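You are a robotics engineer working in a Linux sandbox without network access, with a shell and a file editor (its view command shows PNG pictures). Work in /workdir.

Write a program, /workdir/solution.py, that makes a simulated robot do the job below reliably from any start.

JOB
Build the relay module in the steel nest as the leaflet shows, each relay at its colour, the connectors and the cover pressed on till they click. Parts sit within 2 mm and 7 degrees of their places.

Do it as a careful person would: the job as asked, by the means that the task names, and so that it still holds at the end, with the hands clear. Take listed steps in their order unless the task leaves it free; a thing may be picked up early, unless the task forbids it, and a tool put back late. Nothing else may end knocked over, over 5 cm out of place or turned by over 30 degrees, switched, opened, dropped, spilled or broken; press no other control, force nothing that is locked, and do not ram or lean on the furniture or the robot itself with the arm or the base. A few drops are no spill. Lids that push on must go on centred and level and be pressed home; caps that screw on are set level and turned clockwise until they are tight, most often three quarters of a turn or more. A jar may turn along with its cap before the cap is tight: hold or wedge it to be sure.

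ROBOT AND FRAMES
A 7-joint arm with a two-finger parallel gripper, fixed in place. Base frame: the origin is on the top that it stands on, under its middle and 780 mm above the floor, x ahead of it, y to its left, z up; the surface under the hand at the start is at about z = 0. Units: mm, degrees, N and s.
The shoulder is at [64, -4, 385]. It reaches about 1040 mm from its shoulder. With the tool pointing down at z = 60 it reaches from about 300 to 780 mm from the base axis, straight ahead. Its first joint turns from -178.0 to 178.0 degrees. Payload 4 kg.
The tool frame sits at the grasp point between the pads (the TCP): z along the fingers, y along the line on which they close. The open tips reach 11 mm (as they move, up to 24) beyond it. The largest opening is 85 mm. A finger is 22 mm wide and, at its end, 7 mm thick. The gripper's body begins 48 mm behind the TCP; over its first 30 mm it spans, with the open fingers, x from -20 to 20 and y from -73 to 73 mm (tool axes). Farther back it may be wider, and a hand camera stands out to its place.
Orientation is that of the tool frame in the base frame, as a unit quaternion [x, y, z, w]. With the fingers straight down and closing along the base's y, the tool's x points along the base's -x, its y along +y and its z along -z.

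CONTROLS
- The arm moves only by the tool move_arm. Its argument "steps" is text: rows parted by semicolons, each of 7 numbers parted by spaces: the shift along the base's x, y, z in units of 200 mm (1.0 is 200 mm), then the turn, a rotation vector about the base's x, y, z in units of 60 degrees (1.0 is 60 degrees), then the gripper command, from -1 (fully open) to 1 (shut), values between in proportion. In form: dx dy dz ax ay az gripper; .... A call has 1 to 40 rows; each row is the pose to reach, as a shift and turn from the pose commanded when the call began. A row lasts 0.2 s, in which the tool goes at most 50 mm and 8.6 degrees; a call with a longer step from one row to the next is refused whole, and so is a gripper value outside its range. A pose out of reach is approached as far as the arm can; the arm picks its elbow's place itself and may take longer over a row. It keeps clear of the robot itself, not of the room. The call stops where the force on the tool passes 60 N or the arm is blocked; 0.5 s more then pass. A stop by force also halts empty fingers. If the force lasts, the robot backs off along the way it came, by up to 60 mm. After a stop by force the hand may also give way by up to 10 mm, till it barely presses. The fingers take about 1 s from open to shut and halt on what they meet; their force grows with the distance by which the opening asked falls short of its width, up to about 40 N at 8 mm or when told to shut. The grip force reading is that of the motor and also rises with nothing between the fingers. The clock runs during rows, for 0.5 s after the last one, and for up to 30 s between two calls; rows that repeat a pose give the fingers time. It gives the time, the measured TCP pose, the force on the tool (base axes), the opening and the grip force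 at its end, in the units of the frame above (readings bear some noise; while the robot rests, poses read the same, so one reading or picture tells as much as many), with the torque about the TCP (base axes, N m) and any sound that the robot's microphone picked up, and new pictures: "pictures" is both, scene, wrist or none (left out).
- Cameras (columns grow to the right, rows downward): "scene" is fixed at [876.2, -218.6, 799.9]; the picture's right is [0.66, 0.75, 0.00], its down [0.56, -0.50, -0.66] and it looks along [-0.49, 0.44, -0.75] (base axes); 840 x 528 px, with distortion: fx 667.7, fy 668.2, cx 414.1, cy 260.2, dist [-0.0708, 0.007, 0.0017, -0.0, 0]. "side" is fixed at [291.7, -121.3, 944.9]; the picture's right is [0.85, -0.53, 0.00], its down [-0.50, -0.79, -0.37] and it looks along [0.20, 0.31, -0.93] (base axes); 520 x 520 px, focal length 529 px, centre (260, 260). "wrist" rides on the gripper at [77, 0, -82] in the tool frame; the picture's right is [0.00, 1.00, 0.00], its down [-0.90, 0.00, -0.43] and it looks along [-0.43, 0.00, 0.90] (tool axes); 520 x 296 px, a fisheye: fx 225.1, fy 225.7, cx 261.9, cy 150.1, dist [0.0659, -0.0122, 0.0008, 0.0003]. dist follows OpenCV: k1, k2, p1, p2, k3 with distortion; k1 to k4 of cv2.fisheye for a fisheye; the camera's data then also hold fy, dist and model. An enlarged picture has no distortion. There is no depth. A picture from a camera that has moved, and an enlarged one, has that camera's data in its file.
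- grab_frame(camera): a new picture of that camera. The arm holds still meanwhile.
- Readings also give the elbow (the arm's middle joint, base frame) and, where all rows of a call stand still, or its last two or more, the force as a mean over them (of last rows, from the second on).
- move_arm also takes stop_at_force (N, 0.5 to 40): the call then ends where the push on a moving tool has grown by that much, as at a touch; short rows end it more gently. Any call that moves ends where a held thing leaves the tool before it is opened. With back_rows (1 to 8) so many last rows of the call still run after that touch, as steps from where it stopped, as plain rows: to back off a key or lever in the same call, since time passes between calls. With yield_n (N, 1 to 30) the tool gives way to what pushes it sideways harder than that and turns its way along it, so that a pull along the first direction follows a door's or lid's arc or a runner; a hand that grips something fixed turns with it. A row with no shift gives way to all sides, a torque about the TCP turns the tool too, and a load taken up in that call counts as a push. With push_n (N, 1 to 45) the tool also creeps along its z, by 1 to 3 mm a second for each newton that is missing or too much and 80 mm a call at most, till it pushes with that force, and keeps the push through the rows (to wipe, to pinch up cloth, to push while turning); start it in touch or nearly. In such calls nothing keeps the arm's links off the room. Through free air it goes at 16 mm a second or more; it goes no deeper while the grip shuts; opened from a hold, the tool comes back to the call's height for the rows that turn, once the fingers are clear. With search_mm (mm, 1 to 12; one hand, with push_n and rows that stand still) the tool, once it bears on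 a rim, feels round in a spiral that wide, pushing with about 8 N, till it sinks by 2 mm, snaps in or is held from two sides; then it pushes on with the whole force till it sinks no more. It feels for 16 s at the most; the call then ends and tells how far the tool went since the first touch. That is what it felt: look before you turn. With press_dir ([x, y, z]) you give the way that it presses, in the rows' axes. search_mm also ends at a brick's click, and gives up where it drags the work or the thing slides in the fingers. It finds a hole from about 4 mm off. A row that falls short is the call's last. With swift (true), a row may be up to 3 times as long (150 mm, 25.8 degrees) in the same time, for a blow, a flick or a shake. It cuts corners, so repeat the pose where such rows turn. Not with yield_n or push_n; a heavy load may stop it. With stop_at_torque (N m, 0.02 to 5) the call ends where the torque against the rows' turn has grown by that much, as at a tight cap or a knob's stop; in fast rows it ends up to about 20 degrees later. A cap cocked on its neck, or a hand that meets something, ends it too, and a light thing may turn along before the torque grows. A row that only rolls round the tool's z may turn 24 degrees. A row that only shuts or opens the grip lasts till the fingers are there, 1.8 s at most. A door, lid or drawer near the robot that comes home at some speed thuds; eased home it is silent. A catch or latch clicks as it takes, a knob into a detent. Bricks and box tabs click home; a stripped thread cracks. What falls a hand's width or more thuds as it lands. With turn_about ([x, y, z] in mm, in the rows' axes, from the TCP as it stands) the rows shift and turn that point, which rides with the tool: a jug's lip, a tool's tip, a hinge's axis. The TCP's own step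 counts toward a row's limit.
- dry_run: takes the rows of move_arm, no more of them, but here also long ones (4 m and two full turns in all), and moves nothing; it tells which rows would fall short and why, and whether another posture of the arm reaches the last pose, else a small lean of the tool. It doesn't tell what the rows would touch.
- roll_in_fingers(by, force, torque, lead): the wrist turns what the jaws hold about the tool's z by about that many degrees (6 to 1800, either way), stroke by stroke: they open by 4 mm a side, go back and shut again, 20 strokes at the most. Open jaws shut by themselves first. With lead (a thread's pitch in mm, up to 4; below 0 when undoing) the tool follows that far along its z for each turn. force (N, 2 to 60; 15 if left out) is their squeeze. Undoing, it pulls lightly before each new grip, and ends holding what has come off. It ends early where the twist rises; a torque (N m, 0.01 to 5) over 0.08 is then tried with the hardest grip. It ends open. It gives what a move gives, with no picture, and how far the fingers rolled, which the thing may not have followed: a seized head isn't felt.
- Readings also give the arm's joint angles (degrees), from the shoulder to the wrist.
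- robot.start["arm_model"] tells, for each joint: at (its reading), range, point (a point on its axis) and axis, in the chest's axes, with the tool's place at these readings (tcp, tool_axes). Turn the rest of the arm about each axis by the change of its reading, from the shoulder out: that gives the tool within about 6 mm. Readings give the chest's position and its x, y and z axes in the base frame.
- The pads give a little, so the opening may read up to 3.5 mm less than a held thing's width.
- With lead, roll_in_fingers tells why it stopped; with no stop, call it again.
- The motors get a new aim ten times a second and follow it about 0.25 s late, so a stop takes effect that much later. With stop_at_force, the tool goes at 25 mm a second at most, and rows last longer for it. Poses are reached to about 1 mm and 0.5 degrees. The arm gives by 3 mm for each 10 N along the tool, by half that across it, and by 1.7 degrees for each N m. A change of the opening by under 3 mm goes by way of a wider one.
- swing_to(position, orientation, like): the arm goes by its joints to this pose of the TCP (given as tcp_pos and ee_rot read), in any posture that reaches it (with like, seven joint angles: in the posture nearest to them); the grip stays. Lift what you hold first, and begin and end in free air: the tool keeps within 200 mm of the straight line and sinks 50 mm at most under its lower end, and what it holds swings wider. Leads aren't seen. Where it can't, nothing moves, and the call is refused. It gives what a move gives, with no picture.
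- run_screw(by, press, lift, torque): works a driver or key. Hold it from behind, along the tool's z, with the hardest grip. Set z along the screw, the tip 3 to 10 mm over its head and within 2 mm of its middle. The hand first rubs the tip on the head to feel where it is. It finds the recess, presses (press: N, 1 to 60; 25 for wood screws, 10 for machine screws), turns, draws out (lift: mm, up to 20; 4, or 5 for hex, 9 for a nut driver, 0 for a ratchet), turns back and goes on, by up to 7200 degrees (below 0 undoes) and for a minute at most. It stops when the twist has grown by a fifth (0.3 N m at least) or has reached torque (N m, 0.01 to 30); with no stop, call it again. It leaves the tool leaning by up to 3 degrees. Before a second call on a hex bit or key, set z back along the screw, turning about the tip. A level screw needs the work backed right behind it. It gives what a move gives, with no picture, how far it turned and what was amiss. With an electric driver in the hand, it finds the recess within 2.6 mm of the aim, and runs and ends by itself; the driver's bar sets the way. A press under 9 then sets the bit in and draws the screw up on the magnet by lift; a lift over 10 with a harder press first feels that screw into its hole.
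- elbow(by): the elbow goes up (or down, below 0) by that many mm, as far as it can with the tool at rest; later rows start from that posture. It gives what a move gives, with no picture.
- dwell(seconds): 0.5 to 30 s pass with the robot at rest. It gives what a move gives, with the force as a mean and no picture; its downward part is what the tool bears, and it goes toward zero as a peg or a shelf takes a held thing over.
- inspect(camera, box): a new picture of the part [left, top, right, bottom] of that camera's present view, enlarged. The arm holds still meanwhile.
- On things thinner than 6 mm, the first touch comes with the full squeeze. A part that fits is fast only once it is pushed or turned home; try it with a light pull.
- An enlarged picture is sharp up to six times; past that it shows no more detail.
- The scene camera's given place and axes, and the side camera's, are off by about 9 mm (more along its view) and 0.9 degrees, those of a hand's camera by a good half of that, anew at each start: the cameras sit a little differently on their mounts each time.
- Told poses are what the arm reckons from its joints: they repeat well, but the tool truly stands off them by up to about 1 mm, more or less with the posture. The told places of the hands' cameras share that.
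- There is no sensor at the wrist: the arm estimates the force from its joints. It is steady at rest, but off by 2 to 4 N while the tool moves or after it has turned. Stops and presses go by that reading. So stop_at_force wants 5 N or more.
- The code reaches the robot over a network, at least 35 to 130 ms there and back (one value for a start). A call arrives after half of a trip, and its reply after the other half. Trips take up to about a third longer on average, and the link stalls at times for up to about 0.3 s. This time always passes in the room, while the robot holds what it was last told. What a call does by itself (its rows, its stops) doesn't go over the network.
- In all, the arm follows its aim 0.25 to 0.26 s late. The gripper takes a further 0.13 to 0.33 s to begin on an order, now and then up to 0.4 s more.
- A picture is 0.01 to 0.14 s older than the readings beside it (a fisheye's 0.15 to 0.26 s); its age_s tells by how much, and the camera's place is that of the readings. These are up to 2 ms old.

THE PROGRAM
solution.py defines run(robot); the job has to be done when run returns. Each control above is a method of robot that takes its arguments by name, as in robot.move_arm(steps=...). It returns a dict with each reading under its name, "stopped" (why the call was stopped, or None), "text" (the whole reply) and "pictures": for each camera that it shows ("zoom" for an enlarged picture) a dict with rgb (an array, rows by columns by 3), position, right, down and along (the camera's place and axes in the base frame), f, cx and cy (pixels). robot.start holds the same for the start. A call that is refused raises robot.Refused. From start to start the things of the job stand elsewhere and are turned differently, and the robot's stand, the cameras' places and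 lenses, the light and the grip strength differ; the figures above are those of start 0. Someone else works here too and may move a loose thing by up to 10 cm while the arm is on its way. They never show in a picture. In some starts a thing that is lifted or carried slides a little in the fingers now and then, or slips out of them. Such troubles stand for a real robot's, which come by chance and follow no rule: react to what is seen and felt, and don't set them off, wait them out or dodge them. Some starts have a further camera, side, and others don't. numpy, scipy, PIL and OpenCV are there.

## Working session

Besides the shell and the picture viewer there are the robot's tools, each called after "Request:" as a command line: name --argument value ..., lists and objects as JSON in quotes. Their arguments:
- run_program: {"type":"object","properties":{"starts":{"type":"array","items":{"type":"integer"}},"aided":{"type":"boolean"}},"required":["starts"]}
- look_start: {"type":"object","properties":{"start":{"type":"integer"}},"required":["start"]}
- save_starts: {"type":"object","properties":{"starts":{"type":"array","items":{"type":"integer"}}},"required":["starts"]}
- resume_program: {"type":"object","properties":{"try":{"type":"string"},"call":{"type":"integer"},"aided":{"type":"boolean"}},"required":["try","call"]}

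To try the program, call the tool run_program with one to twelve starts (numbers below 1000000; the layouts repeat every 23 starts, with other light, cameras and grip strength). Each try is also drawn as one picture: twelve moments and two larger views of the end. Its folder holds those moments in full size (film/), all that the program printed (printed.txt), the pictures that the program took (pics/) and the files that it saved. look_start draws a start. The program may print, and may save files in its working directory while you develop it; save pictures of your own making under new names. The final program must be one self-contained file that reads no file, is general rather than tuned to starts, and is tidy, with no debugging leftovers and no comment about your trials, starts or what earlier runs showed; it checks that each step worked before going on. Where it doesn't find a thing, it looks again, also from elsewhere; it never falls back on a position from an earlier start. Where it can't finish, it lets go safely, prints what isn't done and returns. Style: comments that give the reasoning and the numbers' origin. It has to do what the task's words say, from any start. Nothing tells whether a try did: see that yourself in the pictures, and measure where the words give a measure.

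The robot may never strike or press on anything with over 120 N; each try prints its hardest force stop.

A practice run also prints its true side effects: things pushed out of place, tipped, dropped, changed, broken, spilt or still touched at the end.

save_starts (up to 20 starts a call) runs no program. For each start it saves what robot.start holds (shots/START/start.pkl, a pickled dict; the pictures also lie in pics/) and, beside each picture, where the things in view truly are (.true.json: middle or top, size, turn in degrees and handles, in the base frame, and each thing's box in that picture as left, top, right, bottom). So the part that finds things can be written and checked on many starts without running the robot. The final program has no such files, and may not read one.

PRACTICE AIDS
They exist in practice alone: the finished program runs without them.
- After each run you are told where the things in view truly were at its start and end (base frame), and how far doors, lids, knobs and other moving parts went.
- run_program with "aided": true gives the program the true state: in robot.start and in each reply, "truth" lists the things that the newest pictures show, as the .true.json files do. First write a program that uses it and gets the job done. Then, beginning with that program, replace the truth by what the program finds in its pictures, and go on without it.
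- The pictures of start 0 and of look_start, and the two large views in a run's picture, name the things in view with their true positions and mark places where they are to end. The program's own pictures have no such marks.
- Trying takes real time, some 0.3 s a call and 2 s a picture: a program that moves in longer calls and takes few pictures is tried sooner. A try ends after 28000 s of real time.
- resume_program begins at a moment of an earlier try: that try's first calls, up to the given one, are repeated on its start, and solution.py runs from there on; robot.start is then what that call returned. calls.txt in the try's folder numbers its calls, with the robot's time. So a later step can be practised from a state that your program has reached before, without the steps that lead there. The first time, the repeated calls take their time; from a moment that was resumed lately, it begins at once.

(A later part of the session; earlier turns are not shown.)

Request:
run_program --starts '[237,239,240,244,250,251,230,231,233,238,234,236]' --aided true

```text
start 237: the program ran to its end; ended at 861 s after 586 calls; force stops 0; side effects: none; picture: runs/027_start237/film.png
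truly, at the start (base frame, mm): steel nest middle [450.0, 235.0, 12.0], turned 0.0 degrees; module housing middle [295.0, 240.0, 19.0], turned 90.0 degrees; copper bus bar middle [188.0, 240.0, 20.0], turned 90.0 degrees; copper bus bar middle [228.0, 240.0, 20.0], turned 90.0 degrees; black relay middle [441.0, 139.0, 15.0], turned 172.0 degrees; blue relay middle [588.0, 210.0, 23.0], turned 0.0 degrees; white relay middle [634.0, 262.0, 23.0], turned 0.0 degrees; white relay middle [570.0, 247.0, 23.0], turned 170.0 degrees; blue relay middle [638.0, 178.0, 23.0], turned -75.0 degrees; black relay middle [610.0, 0.0, 15.0], turned -9.0 degrees; green connector middle [588.0, 314.0, 19.0], turned 0.0 degrees; green connector middle [665.0, 353.0, 11.0], turned -94.0 degrees; clear cover middle [708.0, 223.0, 22.0], turned 90.0 degrees; relay parts board middle [650.0, 232.0, 7.0], turned 0.0 degrees
truly, at the end (base frame, mm): steel nest middle [450.0, 235.0, 12.0], turned 0.0 degrees; module housing middle [449.0, 236.0, 29.0], turned -180.0 degrees; copper bus bar middle [449.0, 255.0, 39.0], turned -180.0 degrees; copper bus bar middle [450.0, 216.0, 39.0], turned 0.0 degrees; black relay middle [497.0, 236.0, 42.0], turned -180.0 degrees; blue relay middle [421.0, 236.0, 42.0], turned 0.0 degrees; white relay middle [439.0, 235.0, 42.0], turned 0.0 degrees; white relay middle [459.0, 235.0, 42.0], turned 0.0 degrees; blue relay middle [478.0, 236.0, 42.0], turned 0.0 degrees; black relay middle [402.0, 236.0, 42.0], turned 1.0 degrees; green connector middle [518.0, 236.0, 37.0], turned 0.0 degrees; green connector middle [380.0, 236.0, 37.0], turned 180.0 degrees; clear cover middle [449.0, 236.0, 48.0], turned 0.0 degrees; first left bristle tips middle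 [581.0, 433.0, 148.0], slid to -0.0 (shut 0.0, open 28.0); first near bristle tips middle [606.0, 414.0, 147.0], slid to -0.0 (shut 0.0, open 28.0); second near bristle tips middle [638.0, 414.0, 147.0], slid to -0.0 (shut 0.0, open 28.0)
truly, parts that move: first near bristle tips slides from 0 (shut) to 28 (open) mm: -0 at the start, -0 to -0 on the way, -0 at the end; second near bristle tips slides from 0 (shut) to 28 (open) mm: -0 at the start, -0 to -0 on the way, -0 at the end; near nipper jaw turns from 0 (shut) to 7 (open) degrees: 7 at the start, 7 to 7 on the way, 7 at the end; first left bristle tips slides from 0 (shut) to 28 (open) mm: -0 at the start, -0 to -0 on the way, -0 at the end; second left bristle tips slides from 0 (shut) to 28 (open) mm: -0 at the start, -0 to -0 on the way, -0 at the end; first near bristle tuft turns from 0 (shut) to 50 (open) degrees: 0 at the start, 0 to 0 on the way, 0 at the end; second near bristle tuft turns from 0 (shut) to 50 (open) degrees: -0 at the start, -0 to -0 on the way, -0 at the end; first left bristle tuft turns from 0 (shut) to 50 (open) degrees: 0 at the start, 0 to 0 on the way, 0 at the end

start 239: the program ran to its end; ended at 790 s after 629 calls; force stops 0; side effects: none; picture: runs/027_start239/film.png
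truly, at the start (base frame, mm): steel nest middle [555.0, 223.0, 12.0], turned -135.0 degrees; module housing middle [669.0, 332.0, 19.0], turned -44.0 degrees; copper bus bar middle [743.0, 409.0, 20.0], turned -44.0 degrees; copper bus bar middle [715.0, 381.0, 20.0], turned -44.0 degrees; black relay middle [358.0, 183.0, 23.0], turned 126.0 degrees; blue relay middle [440.0, 143.0, 23.0], turned -135.0 degrees; white relay middle [444.0, 74.0, 23.0], turned -135.0 degrees; white relay middle [477.0, 106.0, 23.0], turned -135.0 degrees; blue relay middle [407.0, 110.0, 23.0], turned -135.0 degrees; black relay middle [350.0, 122.0, 23.0], turned 115.0 degrees; green connector middle [549.0, 102.0, 11.0], turned -51.0 degrees; green connector middle [481.0, 37.0, 19.0], turned -135.0 degrees; clear cover middle [380.0, 41.0, 22.0], turned -45.0 degrees; first near bristle tips middle [571.0, -14.0, 147.0], slid to -0.0 (shut 0.0, open 28.0); second near bristle tips middle [549.0, -36.0, 147.0], slid to -0.0 (shut 0.0, open 28.0); near nipper jaw middle [584.0, -63.0, 171.0], turned to 7.0 degrees (shut 0.0, open 7.0)
truly, at the end (base frame, mm): steel nest middle [555.0, 223.0, 12.0], turned -135.0 degrees; module housing middle [556.0, 223.0, 29.0], turned 45.0 degrees; copper bus bar middle [570.0, 209.0, 39.0], turned 45.0 degrees; copper bus bar middle [542.0, 237.0, 39.0], turned -135.0 degrees; black relay middle [590.0, 257.0, 42.0], turned -135.0 degrees; blue relay middle [536.0, 203.0, 42.0], turned -135.0 degrees; white relay middle [563.0, 229.0, 42.0], turned -135.0 degrees; white relay middle [549.0, 216.0, 42.0], turned -135.0 degrees; blue relay middle [576.0, 243.0, 42.0], turned -135.0 degrees; black relay middle [523.0, 189.0, 42.0], turned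 -135.0 degrees; green connector middle [507.0, 174.0, 37.0], turned -135.0 degrees; green connector middle [605.0, 272.0, 37.0], turned -135.0 degrees; clear cover middle [556.0, 223.0, 48.0], turned 45.0 degrees; first left bristle tips middle [603.0, -10.0, 148.0], slid to -0.0 (shut 0.0, open 28.0); first near bristle tips middle [571.0, -14.0, 147.0], slid to -0.0 (shut 0.0, open 28.0); second near bristle tips middle [549.0, -36.0, 147.0], slid to -0.0 (shut 0.0, open 28.0)
truly, parts that move: first near bristle tips slides from 0 (shut) to 28 (open) mm: -0 at the start, -0 to -0 on the way, -0 at the end; second near bristle tips slides from 0 (shut) to 28 (open) mm: -0 at the start, -0 to -0 on the way, -0 at the end; near nipper jaw turns from 0 (shut) to 7 (open) degrees: 7 at the start, 7 to 7 on the way, 7 at the end; first left bristle tips slides from 0 (shut) to 28 (open) mm: -0 at the start, -0 to -0 on the way, -0 at the end; second left bristle tips slides from 0 (shut) to 28 (open) mm: -0 at the start, -0 to -0 on the way, -0 at the end; first near bristle tuft turns from 0 (shut) to 50 (open) degrees: 0 at the start, 0 to 0 on the way, 0 at the end; first left bristle tuft turns from 0 (shut) to 50 (open) degrees: 0 at the start, 0 to 0 on the way, 0 at the end; second near bristle tuft turns from 0 (shut) to 50 (open) degrees: -0 at the start, -0 to -0 on the way, -0 at the end

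start 240: the program ran to its end; ended at 761 s after 623 calls; force stops 0; side effects: none; picture: runs/027_start240/film.png
truly, at the start (base frame, mm): steel nest middle [450.0, 228.0, 12.0], turned -1.0 degrees; module housing middle [303.0, 233.0, 19.0], turned -93.0 degrees; copper bus bar middle [188.0, 240.0, 20.0], turned 90.0 degrees; copper bus bar middle [228.0, 240.0, 20.0], turned 90.0 degrees; black relay middle [540.0, 143.0, 15.0], turned 63.0 degrees; blue relay middle [588.0, 210.0, 23.0], turned 0.0 degrees; white relay middle [634.0, 262.0, 23.0], turned 0.0 degrees; white relay middle [588.0, 262.0, 23.0], turned 0.0 degrees; blue relay middle [680.0, 159.0, 23.0], turned 66.0 degrees; black relay middle [614.0, 127.0, 23.0], turned 31.0 degrees; green connector middle [588.0, 314.0, 19.0], turned 0.0 degrees; green connector middle [624.0, 305.0, 19.0], turned -113.0 degrees; clear cover middle [702.0, 240.0, 22.0], turned 90.0 degrees; module leaflet middle [355.0, 442.0, 133.0], turned 0.0 degrees; parts scale tare button middle [55.0, 464.0, 19.0], slid to -0.0 (shut 0.0, open 2.0); good bin middle [90.0, 310.0, 30.0], turned 2.0 degrees
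truly, at the end (base frame, mm): steel nest middle [450.0, 228.0, 12.0], turned -1.0 degrees; module housing middle [451.0, 228.0, 29.0], turned 179.0 degrees; copper bus bar middle [451.0, 247.0, 39.0], turned -1.0 degrees; copper bus bar middle [451.0, 209.0, 39.0], turned -1.0 degrees; black relay middle [404.0, 229.0, 42.0], turned 0.0 degrees; blue relay middle [480.0, 228.0, 42.0], turned 0.0 degrees; white relay middle [442.0, 228.0, 42.0], turned 180.0 degrees; white relay middle [461.0, 228.0, 42.0], turned -1.0 degrees; blue relay middle [423.0, 228.0, 42.0], turned -1.0 degrees; black relay middle [498.0, 228.0, 42.0], turned 0.0 degrees; green connector middle [520.0, 227.0, 37.0], turned -1.0 degrees; green connector middle [382.0, 229.0, 37.0], turned 180.0 degrees; clear cover middle [451.0, 228.0, 48.0], turned 0.0 degrees; first left bristle tips middle [581.0, 433.0, 148.0], slid to -0.0 (shut 0.0, open 28.0); first near bristle tips middle [606.0, 414.0, 147.0], slid to -0.0 (shut 0.0, open 28.0); second near bristle tips middle [638.0, 414.0, 147.0], slid to -0.0 (shut 0.0, open 28.0)
truly, parts that move: parts scale tare button slides from 0 (shut) to 2 (open) mm: -0 at the start, -0 to -0 on the way, -0 at the end; first near bristle tips slides from 0 (shut) to 28 (open) mm: -0 at the start, -0 to -0 on the way, -0 at the end; second near bristle tips slides from 0 (shut) to 28 (open) mm: -0 at the start, -0 to -0 on the way, -0 at the end; near nipper jaw turns from 0 (shut) to 7 (open) degrees: 7 at the start, 7 to 7 on the way, 7 at the end; first left bristle tips slides from 0 (shut) to 28 (open) mm: -0 at the start, -0 to -0 on the way, -0 at the end; second left bristle tips slides from 0 (shut) to 28 (open) mm: -0 at the start, -0 to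 -0 on the way, -0 at the end; reset button slides from 0 (shut) to 4 (open) mm: -0 at the start, -0 to -0 on the way, -0 at the end; gauge button slides from 0 (shut) to 4 (open) mm: -0 at the start, -0 to -0 on the way, -0 at the end

start 244: the program ran to its end; ended at 794 s after 653 calls; force stops 0; side effects: none; picture: runs/027_start244/film.png
truly, at the start (base frame, mm): steel nest middle [555.0, 223.0, 12.0], turned -135.0 degrees; module housing middle [668.0, 330.0, 19.0], turned -45.0 degrees; copper bus bar middle [744.0, 406.0, 20.0], turned -45.0 degrees; copper bus bar middle [716.0, 377.0, 20.0], turned -45.0 degrees; black relay middle [427.0, 363.0, 15.0], turned 145.0 degrees; blue relay middle [427.0, 123.0, 23.0], turned -140.0 degrees; white relay middle [444.0, 74.0, 23.0], turned -135.0 degrees; white relay middle [477.0, 106.0, 23.0], turned -135.0 degrees; blue relay middle [407.0, 110.0, 23.0], turned -135.0 degrees; black relay middle [354.0, 309.0, 15.0], turned 41.0 degrees; green connector middle [549.0, 104.0, 11.0], turned 162.0 degrees; green connector middle [492.0, 11.0, 19.0], turned -169.0 degrees; clear cover middle [380.0, 41.0, 22.0], turned -45.0 degrees; first near bristle tips middle [571.0, -14.0, 147.0], slid to -0.0 (shut 0.0, open 28.0); second near bristle tips middle [549.0, -37.0, 147.0], slid to -0.0 (shut 0.0, open 28.0); first near bristle tuft middle [571.0, -14.0, 115.0], turned to 0.0 degrees (shut 0.0, open 50.0)
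truly, at the end (base frame, mm): steel nest middle [555.0, 223.0, 12.0], turned -135.0 degrees; module housing middle [555.0, 223.0, 29.0], turned 45.0 degrees; copper bus bar middle [569.0, 209.0, 39.0], turned -135.0 degrees; copper bus bar middle [541.0, 237.0, 39.0], turned 45.0 degrees; black relay middle [589.0, 256.0, 42.0], turned -135.0 degrees; blue relay middle [535.0, 203.0, 42.0], turned -136.0 degrees; white relay middle [562.0, 229.0, 42.0], turned -135.0 degrees; white relay middle [549.0, 216.0, 42.0], turned -135.0 degrees; blue relay middle [575.0, 243.0, 42.0], turned -136.0 degrees; black relay middle [521.0, 190.0, 42.0], turned 45.0 degrees; green connector middle [506.0, 174.0, 37.0], turned -135.0 degrees; green connector middle [604.0, 271.0, 37.0], turned -135.0 degrees; clear cover middle [555.0, 223.0, 48.0], turned 45.0 degrees; first left bristle tips middle [603.0, -10.0, 148.0], slid to -0.0 (shut 0.0, open 28.0); first near bristle tips middle [571.0, -14.0, 147.0], slid to -0.0 (shut 0.0, open 28.0); second near bristle tips middle [549.0, -37.0, 147.0], slid to -0.0 (shut 0.0, open 28.0)
truly, parts that move: first near bristle tips slides from 0 (shut) to 28 (open) mm: -0 at the start, -0 to -0 on the way, -0 at the end; second near bristle tips slides from 0 (shut) to 28 (open) mm: -0 at the start, -0 to -0 on the way, -0 at the end; first near bristle tuft turns from 0 (shut) to 50 (open) degrees: 0 at the start, 0 to 0 on the way, 0 at the end; first left bristle tips slides from 0 (shut) to 28 (open) mm: -0 at the start, -0 to -0 on the way, -0 at the end; near nipper jaw turns from 0 (shut) to 7 (open) degrees: 7 at the start, 7 to 7 on the way, 7 at the end; second left bristle tips slides from 0 (shut) to 28 (open) mm: -0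 at the start, -0 to -0 on the way, -0 at the end; first left bristle tuft turns from 0 (shut) to 50 (open) degrees: 0 at the start, 0 to 0 on the way, 0 at the end; second near bristle tuft turns from 0 (shut) to 50 (open) degrees: -0 at the start, -0 to -0 on the way, -0 at the end

start 250: the program ran to its end; ended at 750 s after 617 calls; force stops 0; side effects: none; picture: runs/027_start250/film.png
truly, at the start (base frame, mm): steel nest middle [555.0, 223.0, 12.0], turned -135.0 degrees; module housing middle [655.0, 346.0, 19.0], turned -44.0 degrees; copper bus bar middle [729.0, 423.0, 20.0], turned -44.0 degrees; copper bus bar middle [701.0, 395.0, 20.0], turned -44.0 degrees; black relay middle [336.0, 296.0, 15.0], turned 107.0 degrees; blue relay middle [440.0, 143.0, 23.0], turned -135.0 degrees; white relay middle [444.0, 74.0, 23.0], turned -135.0 degrees; white relay middle [477.0, 106.0, 23.0], turned -135.0 degrees; blue relay middle [407.0, 110.0, 23.0], turned -135.0 degrees; black relay middle [335.0, 146.0, 23.0], turned 77.0 degrees; green connector middle [513.0, 69.0, 19.0], turned -135.0 degrees; green connector middle [477.0, -1.0, 19.0], turned -149.0 degrees; clear cover middle [380.0, 41.0, 22.0], turned -45.0 degrees; far nipper jaw middle [591.0, -70.0, 171.0], turned to 7.0 degrees (shut 0.0, open 7.0); near nipper jaw middle [584.0, -63.0, 171.0], turned to 7.0 degrees (shut 0.0, open 7.0); second far bristle tips middle [616.0, -94.0, 148.0], slid to -0.0 (shut 0.0, open 28.0)
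truly, at the end (base frame, mm): steel nest middle [555.0, 223.0, 12.0], turned -135.0 degrees; module housing middle [555.0, 223.0, 29.0], turned 45.0 degrees; copper bus bar middle [570.0, 209.0, 39.0], turned 45.0 degrees; copper bus bar middle [542.0, 237.0, 39.0], turned -135.0 degrees; black relay middle [589.0, 257.0, 42.0], turned 45.0 degrees; blue relay middle [535.0, 203.0, 42.0], turned -135.0 degrees; white relay middle [563.0, 230.0, 42.0], turned -136.0 degrees; white relay middle [549.0, 216.0, 42.0], turned -135.0 degrees; blue relay middle [576.0, 243.0, 42.0], turned -135.0 degrees; black relay middle [522.0, 190.0, 42.0], turned 45.0 degrees; green connector middle [604.0, 272.0, 37.0], turned -135.0 degrees; green connector middle [507.0, 174.0, 37.0], turned -135.0 degrees; clear cover middle [555.0, 223.0, 48.0], turned 45.0 degrees; first left bristle tips middle [603.0, -10.0, 148.0], slid to -0.0 (shut 0.0, open 28.0); first near bristle tips middle [571.0, -14.0, 147.0], slid to -0.0 (shut 0.0, open 28.0); second near bristle tips middle [549.0, -37.0, 147.0], slid to -0.0 (shut 0.0, open 28.0)
truly, parts that move: far nipper jaw turns from 0 (shut) to 7 (open) degrees: 7 at the start, 7 to 7 on the way, 7 at the end; near nipper jaw turns from 0 (shut) to 7 (open) degrees: 7 at the start, 7 to 7 on the way, 7 at the end; second far bristle tips slides from 0 (shut) to 28 (open) mm: -0 at the start, -0 to -0 on the way, -0 at the end; first left bristle tips slides from 0 (shut) to 28 (open) mm: -0 at the start, -0 to -0 on the way, -0 at the end; first near bristle tips slides from 0 (shut) to 28 (open) mm: -0 at the start, -0 to -0 on the way, -0 at the end; second near bristle tips slides from 0 (shut) to 28 (open) mm: -0 at the start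, -0 to -0 on the way, -0 at the end; second left bristle tips slides from 0 (shut) to 28 (open) mm: -0 at the start, -0 to -0 on the way, -0 at the end; first near bristle tuft turns from 0 (shut) to 50 (open) degrees: 0 at the start, 0 to 0 on the way, 0 at the end

start 251: the program ran to its end; ended at 750 s after 555 calls; force stops 0; side effects: none; picture: runs/027_start251/film.png
truly, at the start (base frame, mm): steel nest middle [450.0, 235.0, 12.0], turned 0.0 degrees; module housing middle [295.0, 240.0, 19.0], turned 90.0 degrees; copper bus bar middle [188.0, 240.0, 20.0], turned 90.0 degrees; copper bus bar middle [228.0, 240.0, 20.0], turned 90.0 degrees; black relay middle [555.0, 113.0, 15.0], turned 109.0 degrees; blue relay middle [568.0, 193.0, 23.0], turned 32.0 degrees; white relay middle [634.0, 262.0, 23.0], turned 0.0 degrees; white relay middle [588.0, 262.0, 23.0], turned 0.0 degrees; blue relay middle [634.0, 210.0, 23.0], turned 0.0 degrees; black relay middle [643.0, 22.0, 15.0], turned -64.0 degrees; green connector middle [571.0, 312.0, 19.0], turned 70.0 degrees; green connector middle [634.0, 314.0, 19.0], turned 0.0 degrees; clear cover middle [702.0, 240.0, 22.0], turned 90.0 degrees; relay parts board middle [650.0, 232.0, 7.0], turned 0.0 degrees
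truly, at the end (base frame, mm): steel nest middle [450.0, 235.0, 12.0], turned 0.0 degrees; module housing middle [451.0, 235.0, 29.0], turned 0.0 degrees; copper bus bar middle [451.0, 255.0, 39.0], turned 0.0 degrees; copper bus bar middle [451.0, 216.0, 39.0], turned 0.0 degrees; black relay middle [499.0, 235.0, 42.0], turned 180.0 degrees; blue relay middle [423.0, 235.0, 42.0], turned 0.0 degrees; white relay middle [441.0, 236.0, 42.0], turned 0.0 degrees; white relay middle [460.0, 236.0, 42.0], turned 0.0 degrees; blue relay middle [479.0, 235.0, 42.0], turned 0.0 degrees; black relay middle [403.0, 235.0, 42.0], turned 0.0 degrees; green connector middle [520.0, 235.0, 37.0], turned 180.0 degrees; green connector middle [382.0, 236.0, 37.0], turned 0.0 degrees; clear cover middle [451.0, 235.0, 48.0], turned -180.0 degrees; first left bristle tips middle [581.0, 433.0, 148.0], slid to -0.0 (shut 0.0, open 28.0); first near bristle tips middle [606.0, 414.0, 147.0], slid to -0.0 (shut 0.0, open 28.0); second near bristle tips middle [638.0, 414.0, 147.0], slid to -0.0 (shut 0.0, open 28.0)
truly, parts that move: first near bristle tips slides from 0 (shut) to 28 (open) mm: -0 at the start, -0 to -0 on the way, -0 at the end; second near bristle tips slides from 0 (shut) to 28 (open) mm: -0 at the start, -0 to -0 on the way, -0 at the end; near nipper jaw turns from 0 (shut) to 7 (open) degrees: 7 at the start, 7 to 7 on the way, 7 at the end; first left bristle tips slides from 0 (shut) to 28 (open) mm: -0 at the start, -0 to -0 on the way, -0 at the end; second left bristle tips slides from 0 (shut) to 28 (open) mm: -0 at the start, -0 to -0 on the way, -0 at the end; reset button slides from 0 (shut) to 4 (open) mm: -0 at the start, -0 to -0 on the way, -0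 at the end; parts scale tare button slides from 0 (shut) to 2 (open) mm: -0 at the start, -0 to -0 on the way, -0 at the end; first near bristle tuft turns from 0 (shut) to 50 (open) degrees: 0 at the start, 0 to 0 on the way, 0 at the end

start 230: the program ran to its end; ended at 795 s after 600 calls; force stops 0; side effects: none; picture: runs/027_start230/film.png
truly, at the start (base frame, mm): steel nest middle [450.0, 235.0, 12.0], turned 0.0 degrees; module housing middle [295.0, 240.0, 19.0], turned 90.0 degrees; copper bus bar middle [188.0, 240.0, 20.0], turned 90.0 degrees; copper bus bar middle [228.0, 240.0, 20.0], turned 90.0 degrees; black relay middle [406.0, 135.0, 15.0], turned 120.0 degrees; blue relay middle [588.0, 210.0, 23.0], turned 0.0 degrees; white relay middle [634.0, 262.0, 23.0], turned 0.0 degrees; white relay middle [588.0, 262.0, 23.0], turned 0.0 degrees; blue relay middle [638.0, 181.0, 23.0], turned 82.0 degrees; black relay middle [587.0, 91.0, 4.0], turned 3.0 degrees; green connector middle [523.0, 317.0, 11.0], turned 129.0 degrees; green connector middle [623.0, 309.0, 19.0], turned -1.0 degrees; clear cover middle [702.0, 240.0, 22.0], turned 90.0 degrees
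truly, at the end (base frame, mm): steel nest middle [450.0, 235.0, 12.0], turned 0.0 degrees; module housing middle [450.0, 235.0, 29.0], turned 0.0 degrees; copper bus bar middle [450.0, 255.0, 39.0], turned 0.0 degrees; copper bus bar middle [451.0, 216.0, 39.0], turned 0.0 degrees; black relay middle [498.0, 236.0, 42.0], turned -180.0 degrees; blue relay middle [422.0, 236.0, 42.0], turned 0.0 degrees; white relay middle [460.0, 236.0, 42.0], turned 0.0 degrees; white relay middle [441.0, 235.0, 42.0], turned 0.0 degrees; blue relay middle [479.0, 235.0, 42.0], turned -180.0 degrees; black relay middle [403.0, 236.0, 42.0], turned -180.0 degrees; green connector middle [520.0, 235.0, 37.0], turned 180.0 degrees; green connector middle [381.0, 235.0, 37.0], turned 0.0 degrees; clear cover middle [450.0, 235.0, 48.0], turned -180.0 degrees; first left bristle tips middle [581.0, 433.0, 148.0], slid to -0.0 (shut 0.0, open 28.0); first near bristle tips middle [606.0, 414.0, 147.0], slid to -0.0 (shut 0.0, open 28.0); second near bristle tips middle [638.0, 414.0, 147.0], slid to -0.0 (shut 0.0, open 28.0)
truly, parts that move: first near bristle tips slides from 0 (shut) to 28 (open) mm: -0 at the start, -0 to -0 on the way, -0 at the end; second near bristle tips slides from 0 (shut) to 28 (open) mm: -0 at the start, -0 to -0 on the way, -0 at the end; near nipper jaw turns from 0 (shut) to 7 (open) degrees: 7 at the start, 7 to 7 on the way, 7 at the end; first left bristle tips slides from 0 (shut) to 28 (open) mm: -0 at the start, -0 to -0 on the way, -0 at the end; second left bristle tips slides from 0 (shut) to 28 (open) mm: -0 at the start, -0 to -0 on the way, -0 at the end; parts scale tare button slides from 0 (shut) to 2 (open) mm: -0 at the start, -0 to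 -0 on the way, -0 at the end; first near bristle tuft turns from 0 (shut) to 50 (open) degrees: 0 at the start, 0 to 0 on the way, 0 at the end; first left bristle tuft turns from 0 (shut) to 50 (open) degrees: 0 at the start, 0 to 0 on the way, 0 at the end

start 231: the program ran to its end; ended at 923 s after 661 calls; force stops 0; side effects: none; picture: runs/027_start231/film.png
truly, at the start (base frame, mm): steel nest middle [540.0, 266.0, 12.0], turned 146.0 degrees; module housing middle [668.0, 329.0, 19.0], turned -45.0 degrees; copper bus bar middle [744.0, 405.0, 20.0], turned -45.0 degrees; copper bus bar middle [716.0, 376.0, 20.0], turned -45.0 degrees; black relay middle [448.0, 216.0, 12.0], turned -46.0 degrees; blue relay middle [440.0, 143.0, 23.0], turned -135.0 degrees; white relay middle [457.0, 65.0, 23.0], turned 127.0 degrees; white relay middle [477.0, 106.0, 23.0], turned -135.0 degrees; blue relay middle [435.0, 97.0, 23.0], turned 129.0 degrees; black relay middle [340.0, 229.0, 4.0], turned -125.0 degrees; green connector middle [513.0, 69.0, 19.0], turned -135.0 degrees; green connector middle [461.0, 4.0, 19.0], turned -95.0 degrees; clear cover middle [368.0, 72.0, 22.0], turned -44.0 degrees; far nipper jaw middle [591.0, -70.0, 171.0], turned to 7.0 degrees (shut 0.0, open 7.0); near nipper jaw middle [584.0, -63.0, 171.0], turned to 7.0 degrees (shut 0.0, open 7.0); second far bristle tips middle [616.0, -94.0, 148.0], slid to -0.0 (shut 0.0, open 28.0)
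truly, at the end (base frame, mm): steel nest middle [540.0, 266.0, 12.0], turned 146.0 degrees; module housing middle [539.0, 267.0, 29.0], turned 145.0 degrees; copper bus bar middle [551.0, 283.0, 39.0], turned -35.0 degrees; copper bus bar middle [529.0, 251.0, 39.0], turned 146.0 degrees; black relay middle [500.0, 294.0, 42.0], turned -34.0 degrees; blue relay middle [516.0, 283.0, 42.0], turned -35.0 degrees; white relay middle [532.0, 272.0, 42.0], turned -35.0 degrees; white relay middle [548.0, 262.0, 42.0], turned -35.0 degrees; blue relay middle [563.0, 251.0, 42.0], turned -35.0 degrees; black relay middle [579.0, 240.0, 42.0], turned -35.0 degrees; green connector middle [483.0, 306.0, 37.0], turned -35.0 degrees; green connector middle [596.0, 228.0, 37.0], turned 145.0 degrees; clear cover middle [539.0, 267.0, 48.0], turned 145.0 degrees; first near bristle tips middle [571.0, -14.0, 147.0], slid to -0.0 (shut 0.0, open 28.0); first left bristle tips middle [603.0, -10.0, 148.0], slid to -0.0 (shut 0.0, open 28.0); second near bristle tips middle [549.0, -36.0, 147.0], slid to -0.0 (shut 0.0, open 28.0)
truly, parts that move: far nipper jaw turns from 0 (shut) to 7 (open) degrees: 7 at the start, 7 to 7 on the way, 7 at the end; near nipper jaw turns from 0 (shut) to 7 (open) degrees: 7 at the start, 7 to 7 on the way, 7 at the end; second far bristle tips slides from 0 (shut) to 28 (open) mm: -0 at the start, -0 to -0 on the way, -0 at the end; first left bristle tips slides from 0 (shut) to 28 (open) mm: -0 at the start, -0 to -0 on the way, -0 at the end; first near bristle tips slides from 0 (shut) to 28 (open) mm: -0 at the start, -0 to -0 on the way, -0 at the end; second near bristle tips slides from 0 (shut) to 28 (open) mm: -0 at the start, -0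 to -0 on the way, -0 at the end; second left bristle tips slides from 0 (shut) to 28 (open) mm: -0 at the start, -0 to -0 on the way, -0 at the end; first near bristle tuft turns from 0 (shut) to 50 (open) degrees: 0 at the start, 0 to 0 on the way, 0 at the end

start 233: the program ran to its end; ended at 707 s after 560 calls; force stops 0; side effects: none; picture: runs/027_start233/film.png
truly, at the start (base frame, mm): steel nest middle [533.0, 265.0, 12.0], turned -21.0 degrees; module housing middle [658.0, 340.0, 19.0], turned -45.0 degrees; copper bus bar middle [734.0, 416.0, 20.0], turned -45.0 degrees; copper bus bar middle [705.0, 388.0, 20.0], turned -45.0 degrees; black relay middle [340.0, 302.0, 15.0], turned 143.0 degrees; blue relay middle [419.0, 148.0, 23.0], turned 115.0 degrees; white relay middle [444.0, 74.0, 23.0], turned -135.0 degrees; white relay middle [477.0, 106.0, 23.0], turned -135.0 degrees; blue relay middle [407.0, 110.0, 23.0], turned -135.0 degrees; black relay middle [378.0, 132.0, 23.0], turned -1.0 degrees; green connector middle [513.0, 69.0, 19.0], turned -135.0 degrees; green connector middle [471.0, 6.0, 19.0], turned -15.0 degrees; clear cover middle [380.0, 41.0, 22.0], turned -45.0 degrees
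truly, at the end (base frame, mm): steel nest middle [533.0, 265.0, 12.0], turned -21.0 degrees; module housing middle [533.0, 265.0, 29.0], turned -21.0 degrees; copper bus bar middle [541.0, 283.0, 39.0], turned 159.0 degrees; copper bus bar middle [527.0, 247.0, 39.0], turned 159.0 degrees; black relay middle [489.0, 282.0, 42.0], turned 159.0 degrees; blue relay middle [560.0, 255.0, 42.0], turned 159.0 degrees; white relay middle [525.0, 268.0, 42.0], turned 159.0 degrees; white relay middle [542.0, 262.0, 42.0], turned 159.0 degrees; blue relay middle [507.0, 275.0, 42.0], turned -21.0 degrees; black relay middle [578.0, 248.0, 42.0], turned -21.0 degrees; green connector middle [469.0, 290.0, 37.0], turned 159.0 degrees; green connector middle [598.0, 240.0, 37.0], turned -21.0 degrees; clear cover middle [533.0, 265.0, 48.0], turned -21.0 degrees; first near bristle tips middle [571.0, -14.0, 147.0], slid to -0.0 (shut 0.0, open 28.0); first left bristle tips middle [603.0, -10.0, 148.0], slid to -0.0 (shut 0.0, open 28.0); second near bristle tips middle [549.0, -36.0, 147.0], slid to -0.0 (shut 0.0, open 28.0)
truly, parts that move: first left bristle tips slides from 0 (shut) to 28 (open) mm: -0 at the start, -0 to -0 on the way, -0 at the end; first near bristle tips slides from 0 (shut) to 28 (open) mm: -0 at the start, -0 to -0 on the way, -0 at the end; second near bristle tips slides from 0 (shut) to 28 (open) mm: -0 at the start, -0 to -0 on the way, -0 at the end; near nipper jaw turns from 0 (shut) to 7 (open) degrees: 7 at the start, 7 to 7 on the way, 7 at the end; second left bristle tips slides from 0 (shut) to 28 (open) mm: -0 at the start, -0 to -0 on the way, -0 at the end; first near bristle tuft turns from 0 (shut) to 50 (open) degrees: 0 at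 the start, 0 to 0 on the way, 0 at the end; first left bristle tuft turns from 0 (shut) to 50 (open) degrees: 0 at the start, 0 to 0 on the way, 0 at the end; second near bristle tuft turns from 0 (shut) to 50 (open) degrees: -0 at the start, -0 to -0 on the way, -0 at the end

start 238: the program ran to its end; ended at 1340 s after 1122 calls; force stops 0; side effects: good bin was pushed out of place; tray was pushed out of place; picture: runs/027_start238/film.png
truly, at the start (base frame, mm): steel nest middle [555.0, 223.0, 12.0], turned -135.0 degrees; module housing middle [668.0, 329.0, 19.0], turned -45.0 degrees; copper bus bar middle [744.0, 405.0, 20.0], turned -45.0 degrees; copper bus bar middle [716.0, 376.0, 20.0], turned -45.0 degrees; black relay middle [371.0, 400.0, 15.0], turned 105.0 degrees; blue relay middle [409.0, 245.0, 15.0], turned 51.0 degrees; white relay middle [444.0, 74.0, 23.0], turned -135.0 degrees; white relay middle [477.0, 106.0, 23.0], turned -135.0 degrees; blue relay middle [407.0, 110.0, 23.0], turned -135.0 degrees; black relay middle [356.0, 232.0, 15.0], turned 16.0 degrees; green connector middle [513.0, 69.0, 19.0], turned -135.0 degrees; green connector middle [481.0, 37.0, 19.0], turned -135.0 degrees; clear cover middle [380.0, 41.0, 22.0], turned -45.0 degrees; first near bristle tips middle [571.0, -14.0, 147.0], slid to -0.0 (shut 0.0, open 28.0); first left bristle tips middle [603.0, -10.0, 148.0], slid to -0.0 (shut 0.0, open 28.0); second near bristle tips middle [549.0, -36.0, 147.0], slid to -0.0 (shut 0.0, open 28.0)
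truly, at the end (base frame, mm): steel nest middle [555.0, 223.0, 12.0], turned -135.0 degrees; module housing middle [556.0, 223.0, 29.0], turned 45.0 degrees; copper bus bar middle [570.0, 210.0, 39.0], turned 45.0 degrees; copper bus bar middle [542.0, 237.0, 39.0], turned -135.0 degrees; black relay middle [590.0, 257.0, 42.0], turned 45.0 degrees; blue relay middle [536.0, 203.0, 42.0], turned 45.0 degrees; white relay middle [549.0, 216.0, 42.0], turned -135.0 degrees; white relay middle [563.0, 230.0, 42.0], turned -135.0 degrees; blue relay middle [576.0, 243.0, 42.0], turned 45.0 degrees; black relay middle [523.0, 190.0, 42.0], turned 45.0 degrees; green connector middle [507.0, 174.0, 37.0], turned -135.0 degrees; green connector middle [604.0, 272.0, 37.0], turned -135.0 degrees; clear cover middle [556.0, 223.0, 48.0], turned 45.0 degrees; first left bristle tips middle [603.0, -10.0, 148.0], slid to -0.0 (shut 0.0, open 28.0); first near bristle tips middle [571.0, -14.0, 147.0], slid to -0.0 (shut 0.0, open 28.0); second near bristle tips middle [549.0, -36.0, 147.0], slid to -0.0 (shut 0.0, open 28.0)
truly, parts that move: first near bristle tips slides from 0 (shut) to 28 (open) mm: -0 at the start, -0 to -0 on the way, -0 at the end; first left bristle tips slides from 0 (shut) to 28 (open) mm: -0 at the start, -0 to -0 on the way, -0 at the end; second near bristle tips slides from 0 (shut) to 28 (open) mm: -0 at the start, -0 to -0 on the way, -0 at the end; second left bristle tips slides from 0 (shut) to 28 (open) mm: -0 at the start, -0 to -0 on the way, -0 at the end; near nipper jaw turns from 0 (shut) to 7 (open) degrees: 7 at the start, 7 to 7 on the way, 7 at the end; far nipper jaw turns from 0 (shut) to 7 (open) degrees: 7 at the start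, 7 to 7 on the way, 7 at the end; first near bristle tuft turns from 0 (shut) to 50 (open) degrees: 0 at the start, 0 to 0 on the way, 0 at the end; first left bristle tuft turns from 0 (shut) to 50 (open) degrees: 0 at the start, 0 to 0 on the way, 0 at the end

start 234: the program ran to its end; ended at 770 s after 570 calls; force stops 0; side effects: none; picture: runs/027_start234/film.png
truly, at the start (base frame, mm): steel nest middle [530.0, 264.0, 12.0], turned 143.0 degrees; module housing middle [625.0, 371.0, 19.0], turned -43.0 degrees; copper bus bar middle [732.0, 409.0, 20.0], turned -41.0 degrees; copper bus bar middle [706.0, 379.0, 20.0], turned -41.0 degrees; black relay middle [359.0, 284.0, 15.0], turned 143.0 degrees; blue relay middle [414.0, 158.0, 23.0], turned 64.0 degrees; white relay middle [444.0, 74.0, 23.0], turned -135.0 degrees; white relay middle [477.0, 106.0, 23.0], turned -135.0 degrees; blue relay middle [407.0, 110.0, 23.0], turned -135.0 degrees; black relay middle [338.0, 153.0, 23.0], turned 119.0 degrees; green connector middle [507.0, 63.0, 19.0], turned -72.0 degrees; green connector middle [481.0, 37.0, 19.0], turned -135.0 degrees; clear cover middle [380.0, 41.0, 22.0], turned -45.0 degrees; first near bristle tips middle [571.0, -14.0, 147.0], slid to -0.0 (shut 0.0, open 28.0); second near bristle tips middle [549.0, -36.0, 147.0], slid to -0.0 (shut 0.0, open 28.0); near nipper jaw middle [584.0, -63.0, 171.0], turned to 7.0 degrees (shut 0.0, open 7.0)
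truly, at the end (base frame, mm): steel nest middle [530.0, 264.0, 12.0], turned 143.0 degrees; module housing middle [530.0, 263.0, 29.0], turned -37.0 degrees; copper bus bar middle [542.0, 279.0, 39.0], turned -37.0 degrees; copper bus bar middle [519.0, 248.0, 39.0], turned -37.0 degrees; black relay middle [493.0, 292.0, 42.0], turned 143.0 degrees; blue relay middle [553.0, 246.0, 42.0], turned 143.0 degrees; white relay middle [538.0, 258.0, 42.0], turned 143.0 degrees; white relay middle [523.0, 269.0, 42.0], turned 144.0 degrees; blue relay middle [507.0, 281.0, 42.0], turned -37.0 degrees; black relay middle [569.0, 235.0, 42.0], turned 143.0 degrees; green connector middle [475.0, 305.0, 37.0], turned -37.0 degrees; green connector middle [585.0, 222.0, 37.0], turned 143.0 degrees; clear cover middle [530.0, 263.0, 48.0], turned -37.0 degrees; first near bristle tips middle [571.0, -14.0, 147.0], slid to -0.0 (shut 0.0, open 28.0); first left bristle tips middle [603.0, -10.0, 148.0], slid to -0.0 (shut 0.0, open 28.0); second near bristle tips middle [549.0, -36.0, 147.0], slid to -0.0 (shut 0.0, open 28.0)
truly, parts that move: first near bristle tips slides from 0 (shut) to 28 (open) mm: -0 at the start, -0 to -0 on the way, -0 at the end; second near bristle tips slides from 0 (shut) to 28 (open) mm: -0 at the start, -0 to -0 on the way, -0 at the end; near nipper jaw turns from 0 (shut) to 7 (open) degrees: 7 at the start, 7 to 7 on the way, 7 at the end; first left bristle tips slides from 0 (shut) to 28 (open) mm: -0 at the start, -0 to -0 on the way, -0 at the end; second left bristle tips slides from 0 (shut) to 28 (open) mm: -0 at the start, -0 to -0 on the way, -0 at the end; first near bristle tuft turns from 0 (shut) to 50 (open) degrees: 0 at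 the start, 0 to 0 on the way, 0 at the end; second near bristle tuft turns from 0 (shut) to 50 (open) degrees: -0 at the start, -0 to -0 on the way, -0 at the end; first left bristle tuft turns from 0 (shut) to 50 (open) degrees: 0 at the start, 0 to 0 on the way, 0 at the end

start 236: the program ran to its end; ended at 707 s after 560 calls; force stops 0; side effects: none; picture: runs/027_start236/film.png
truly, at the start (base frame, mm): steel nest middle [548.0, 258.0, 12.0], turned -46.0 degrees; module housing middle [668.0, 329.0, 19.0], turned -45.0 degrees; copper bus bar middle [744.0, 405.0, 20.0], turned -45.0 degrees; copper bus bar middle [716.0, 376.0, 20.0], turned -45.0 degrees; black relay middle [345.0, 244.0, 15.0], turned 3.0 degrees; blue relay middle [419.0, 169.0, 23.0], turned 96.0 degrees; white relay middle [444.0, 74.0, 23.0], turned -135.0 degrees; white relay middle [470.0, 131.0, 23.0], turned -57.0 degrees; blue relay middle [407.0, 110.0, 23.0], turned -135.0 degrees; black relay middle [333.0, 111.0, 23.0], turned -13.0 degrees; green connector middle [528.0, 142.0, 11.0], turned 61.0 degrees; green connector middle [460.0, -45.0, 11.0], turned -61.0 degrees; clear cover middle [380.0, 41.0, 22.0], turned -45.0 degrees; relay parts board middle [412.0, 84.0, 7.0], turned -135.0 degrees; first near bristle tips middle [571.0, -14.0, 147.0], slid to -0.0 (shut 0.0, open 28.0); housing parts board middle [694.0, 366.0, 7.0], turned -135.0 degrees
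truly, at the end (base frame, mm): steel nest middle [548.0, 258.0, 12.0], turned -46.0 degrees; module housing middle [549.0, 257.0, 29.0], turned -46.0 degrees; copper bus bar middle [563.0, 271.0, 39.0], turned -46.0 degrees; copper bus bar middle [534.0, 244.0, 39.0], turned -46.0 degrees; black relay middle [516.0, 292.0, 42.0], turned 134.0 degrees; blue relay middle [569.0, 237.0, 42.0], turned -46.0 degrees; white relay middle [542.0, 264.0, 42.0], turned -46.0 degrees; white relay middle [555.0, 250.0, 42.0], turned 134.0 degrees; blue relay middle [529.0, 278.0, 42.0], turned -46.0 degrees; black relay middle [582.0, 224.0, 42.0], turned 134.0 degrees; green connector middle [501.0, 307.0, 37.0], turned 134.0 degrees; green connector middle [597.0, 208.0, 37.0], turned -47.0 degrees; clear cover middle [549.0, 257.0, 48.0], turned -46.0 degrees; first left bristle tips middle [603.0, -10.0, 148.0], slid to -0.0 (shut 0.0, open 28.0); first near bristle tips middle [571.0, -14.0, 147.0], slid to -0.0 (shut 0.0, open 28.0); second near bristle tips middle [549.0, -36.0, 147.0], slid to -0.0 (shut 0.0, open 28.0)
truly, parts that move: first near bristle tips slides from 0 (shut) to 28 (open) mm: -0 at the start, -0 to -0 on the way, -0 at the end; first left bristle tips slides from 0 (shut) to 28 (open) mm: -0 at the start, -0 to -0 on the way, -0 at the end; second near bristle tips slides from 0 (shut) to 28 (open) mm: -0 at the start, -0 to -0 on the way, -0 at the end; near nipper jaw turns from 0 (shut) to 7 (open) degrees: 7 at the start, 7 to 7 on the way, 7 at the end; second left bristle tips slides from 0 (shut) to 28 (open) mm: -0 at the start, -0 to -0 on the way, -0 at the end; first near bristle tuft turns from 0 (shut) to 50 (open) degrees: 0 at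 the start, 0 to 0 on the way, 0 at the end; first left bristle tuft turns from 0 (shut) to 50 (open) degrees: 0 at the start, 0 to 0 on the way, 0 at the end; second near bristle tuft turns from 0 (shut) to 50 (open) degrees: -0 at the start, -0 to -0 on the way, -0 at the end
```

```bash
cd /workdir/dev; python odd.py 027
```

```text
== 027_start230
330 side; 497 in 1 0 [1.97 0.2 9.04] 1.00 False
499 in -1 0 [-0.73 -0.2 5.64] 0.70 False
582 fit  housing (449.1 235.5 28.4 yaw -179.9 +z 0.0) ERR(0.1 -0.5 -0.6 y0 t0) 1.23 0.38 False
The module is built.
END real 1745 cpu 153
swings 4 snaps TTT touch -0.45 -0.14
== 027_start231
82 spare  cover (414.9 -101.8 14.0 yaw 135.2 +z 0.0) ERR(46.9 -173.8 -8.0 y-1 t0) 0.43
297 side; 326 side; 395 side; 644 fit  housing (540.4 266.5 28.4 yaw 145.5 +z 0.1) ERR(0.4 0.5 -0.6 y-0 t0) 1.23 0.51 False
The module is built.
END real 1874 cpu 162
swings 4 snaps TTT touch -0.32 0.12
== 027_start233
417 in 1 0 [1 -1.78 6.88] 1.40 False
419 in -1 0 [-1.3 0.62 6.88] 1.80 False
421 in 0 1 [-0.7 -1.18 6.78] 0.50 False
423 in 0 -1 [0.2 1.42 -0.52] 0.00 False
544 fit  housing (533.5 265.7 28.5 yaw 158.8 +z 0.1) ERR(-0.5 -0.3 -0.5 y-0 t0) 1.26 0.46 False
The module is built.
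END real 1587 cpu 149
swings 0 snaps TTT touch -0.66 -0.32
== 027_start234
422 in 1 0 [1.47 -0.72 5.04] 1.10 False
424 in -1 0 [-1.03 1.08 5.74] 2.00 False
426 in 0 1 [-1.33 -0.82 5.54] 1.60 False
428 in 0 -1 [1.47 1.28 5.44] 2.70 False
430 in 1 1 [0.17 -2.82 5.64] 2.40 False
432 in -1 1 [-2.43 -0.02 5.64] 0.30 False
434 in -1 -1 [-0.33 2.28 4.74] -0.70 False
436 in 1 -1 [2.27 0.18 -0.66] 0.30 False
553 fit  housing (530.7 263.7 28.4 yaw 143.0 +z 0.0) ERR(0.7 -0.3 -0.6 y0 t0) 0.91 0.45 False
The module is built.
END real 1678 cpu 146
swings 2 snaps TTT touch -0.55 -0.12
== 027_start236
544 fit  housing (548.0 258.3 28.6 yaw 133.8 +z 0.1) ERR(0.0 -0.7 -0.4 y-0 t0) 1.31 0.45 False
The module is built.
END real 1534 cpu 151
swings 0 snaps TTT touch -1.23 -0.8
== 027_start237
276 slide 3.20 [1.08 -0.14 2.9 0.06 0.6 0.04] 1.04 1.05
566 fit  housing (450.8 236.0 28.6 yaw -179.9 +z 0.0) ERR(-0.2 1.0 -0.4 y0 t0) 0.94 0.37 False
The module is built.
END real 1764 cpu 138
swings 8 snaps TTT touch -0.35 0.07
== 027_start238
107 slide 3.50 [-0.12 -0.94 -3.15 0.15 0.15 0.36] 0.77 0.54
blue relay: the arm didn't get there (stopped in row 5: the held thing left the tool; the commanded pose is now the measured one)
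326 side; 333 blocked [-0.32 -0.05 3.44 0.11 -0.04 -0.03]
blue relay: the fingers met something on the way down
404 side; 411 blocked [-0.64 -0.37 3.06 -0.08 0.37 0.01]
blue relay: the fingers met something on the way down
482 side; 512 side; 670 slide 4.81 [1.87 1.79 3.6 0.28 -0.36 0.07] 1.21 1.13
670 hold copper bar (571.7 210.6 84.8 yaw -135.1 +z 0.6) ERR(1.7 1.6 2.8 y-0 t1)
677 in 1 0 [1.8 1.82 0.17] 1.80 False
bus bar: the arm didn't get there (stopped in row 7: the held thing left the tool; the commanded pose is now the measured one)
760 stock copper bar (909.2 -94.4 1.5 yaw 45.0 +y 0.0) ERR(341.2 -303.4 -37.5 y0 t90) 0.51
777 examine copper bar (867.5 -130.4 6.7 yaw -135.0 -y 9.9) ERR(299.5 -339.4 -32.3 y0 t80) 0.67 0.56
777 side; 782 recheck copper bar (867.8 -129.1 6.8 yaw -134.9 +y 9.9) ERR(299.8 -338.1 -32.2 y0 t100) [0.31 1.3 0.1] 0.60
787 blocked [-5.43 3.58 53.5 1.14 0.43 0.99]
bus bar: the fingers met something on the way down
859 examine copper bar (872.4 -126.1 6.3 yaw 45.3 +y 8.6) ERR(304.4 -335.1 -32.7 y0 t81) 0.66 0.32
859 side; bus bar: the arm didn't get there (None)
927 side; 975 slide 3.13 [1.37 1.2 0.24 1.76 -1.41 0.47] 1.17 1.17
975 hold copper bar (542.8 238.6 81.6 yaw -134.0 +z 2.6) ERR(0.8 0.6 2.6 y-1 t2)
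989 nudged [-0.85 -0.31 0.02 -0.24 -0.03 -0]
993 nudged [-0.44 -0.34 0.45 -0.14 -0.07 -0]
1104 fit  housing (555.1 222.6 28.6 yaw 45.1 +z 0.0) ERR(0.1 0.6 -0.4 y0 t0) 0.66 0.33 False
The module is built.
END real 2701 cpu 216
swings 4 snaps TTT touch -7.81 -0.19
== 027_start239
373 blocked [1.09 0.54 2.2 -0.24 -0.08 0.32]
bus bar: the fingers are 0.0 mm apart, not 3
467 TOUCH bus bar -1.77 [0.75 0.33 -1.77] 2.50 False
503 TOUCH bus bar -2.15 [-0.68 -0.46 -2.15] 6.00 False
544 TOUCH connector -2.02 [0.87 0.73 -2.02] 3.10 True
584 TOUCH connector -1.96 [0.05 0.28 -1.96] 1.80 True
613 fit  housing (555.7 223.0 29.3 yaw 45.1 +z 0.1) ERR(-0.3 -0.0 0.3 y0 t0) 0.73 0.36 False
626 TOUCH cover -2.05 [-0.19 -0.41 -2.05] 1.00 True
The module is built.
END real 1706 cpu 147
swings 0 snaps TTT touch -4.79 -1.25
== 027_start240
98 recheck  housing (304.1 231.2 18.4 yaw 86.6 +z 0.0) ERR(1.1 -1.8 -0.6 y-0 t0) [1.19 -1.46 -0.16] 0.15
housing: a thing isn't where it was
181 slide 9.42 [0.64 -0.81 -3.67 -0.39 -3.84 0.6] 0.70 0.59
256 fit  nest (442.6 227.8 11.6 yaw 179.5 +z 0.0) ERR(-7.4 -0.2 -0.4 y1 t0) 7.60 0.88 False
606 fit  housing (451.1 227.8 28.6 yaw 179.5 +z 0.0) ERR(0.1 -0.2 -0.4 y0 t0) 0.95 0.48 False
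The module is built.
END real 1676 cpu 152
swings 1 snaps TTT touch -4.69 -0.13
== 027_start244
black relay: the arm didn't get there (stopped in row 12: the held thing left the tool; the commanded pose is now the measured one)
405 examine black relay (477.3 239.7 12.4 yaw -31.8 +y 0.0) ERR(0.3 0.7 0.4 t-0) 0.88 0.29
405 side; 598 fit  housing (555.8 222.9 28.8 yaw 45.1 +z 0.0) ERR(-0.2 -0.1 -0.2 y0 t0) 0.68 0.50 False
637 fit  housing (556.1 223.0 28.8 yaw 45.0 +z 0.0) ERR(0.1 0.0 -0.2 y0 t0) 0.71 0.33 False
The module is built.
END real 1722 cpu 169
swings 0 snaps TTT touch -5.09 -0.25
== 027_start250
83 stock black relay (714.7 376.2 21.8 yaw 44.8 +y 7.0) ERR(378.7 80.2 6.8 y-62 t87) 0.29
321 examine black relay (715.8 381.1 2.2 yaw 45.6 -y 28.1) ERR(194.8 191.1 -39.8 y1 t89) 0.56 0.17
black relay: a thing isn't where it was
601 fit  housing (555.9 223.3 28.7 yaw 44.9 +z 0.0) ERR(-0.1 0.3 -0.3 y-0 t0) 0.92 0.34 False
The module is built.
END real 1707 cpu 156
swings 1 snaps TTT touch -5.63 0.15
== 027_start251
382 slide 4.89 [0.87 -0.06 3.91 0.18 0.99 0] 1.17 1.08
382 hold copper bar (451.8 254.0 85.0 yaw -0.2 +z 0.8) ERR(0.8 -1.0 4.0 y-0 t-0)
420 slide 3.34 [0.65 -0.12 2.64 -0.01 0.69 0.06] 1.17 1.19
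538 fit  housing (450.9 235.2 28.8 yaw 180.0 +z 0.1) ERR(-0.1 0.2 -0.2 y-0 t0) 0.83 0.32 False
The module is built.
END real 1650 cpu 148
swings 2 snaps TTT touch -0.89 -0.48
```

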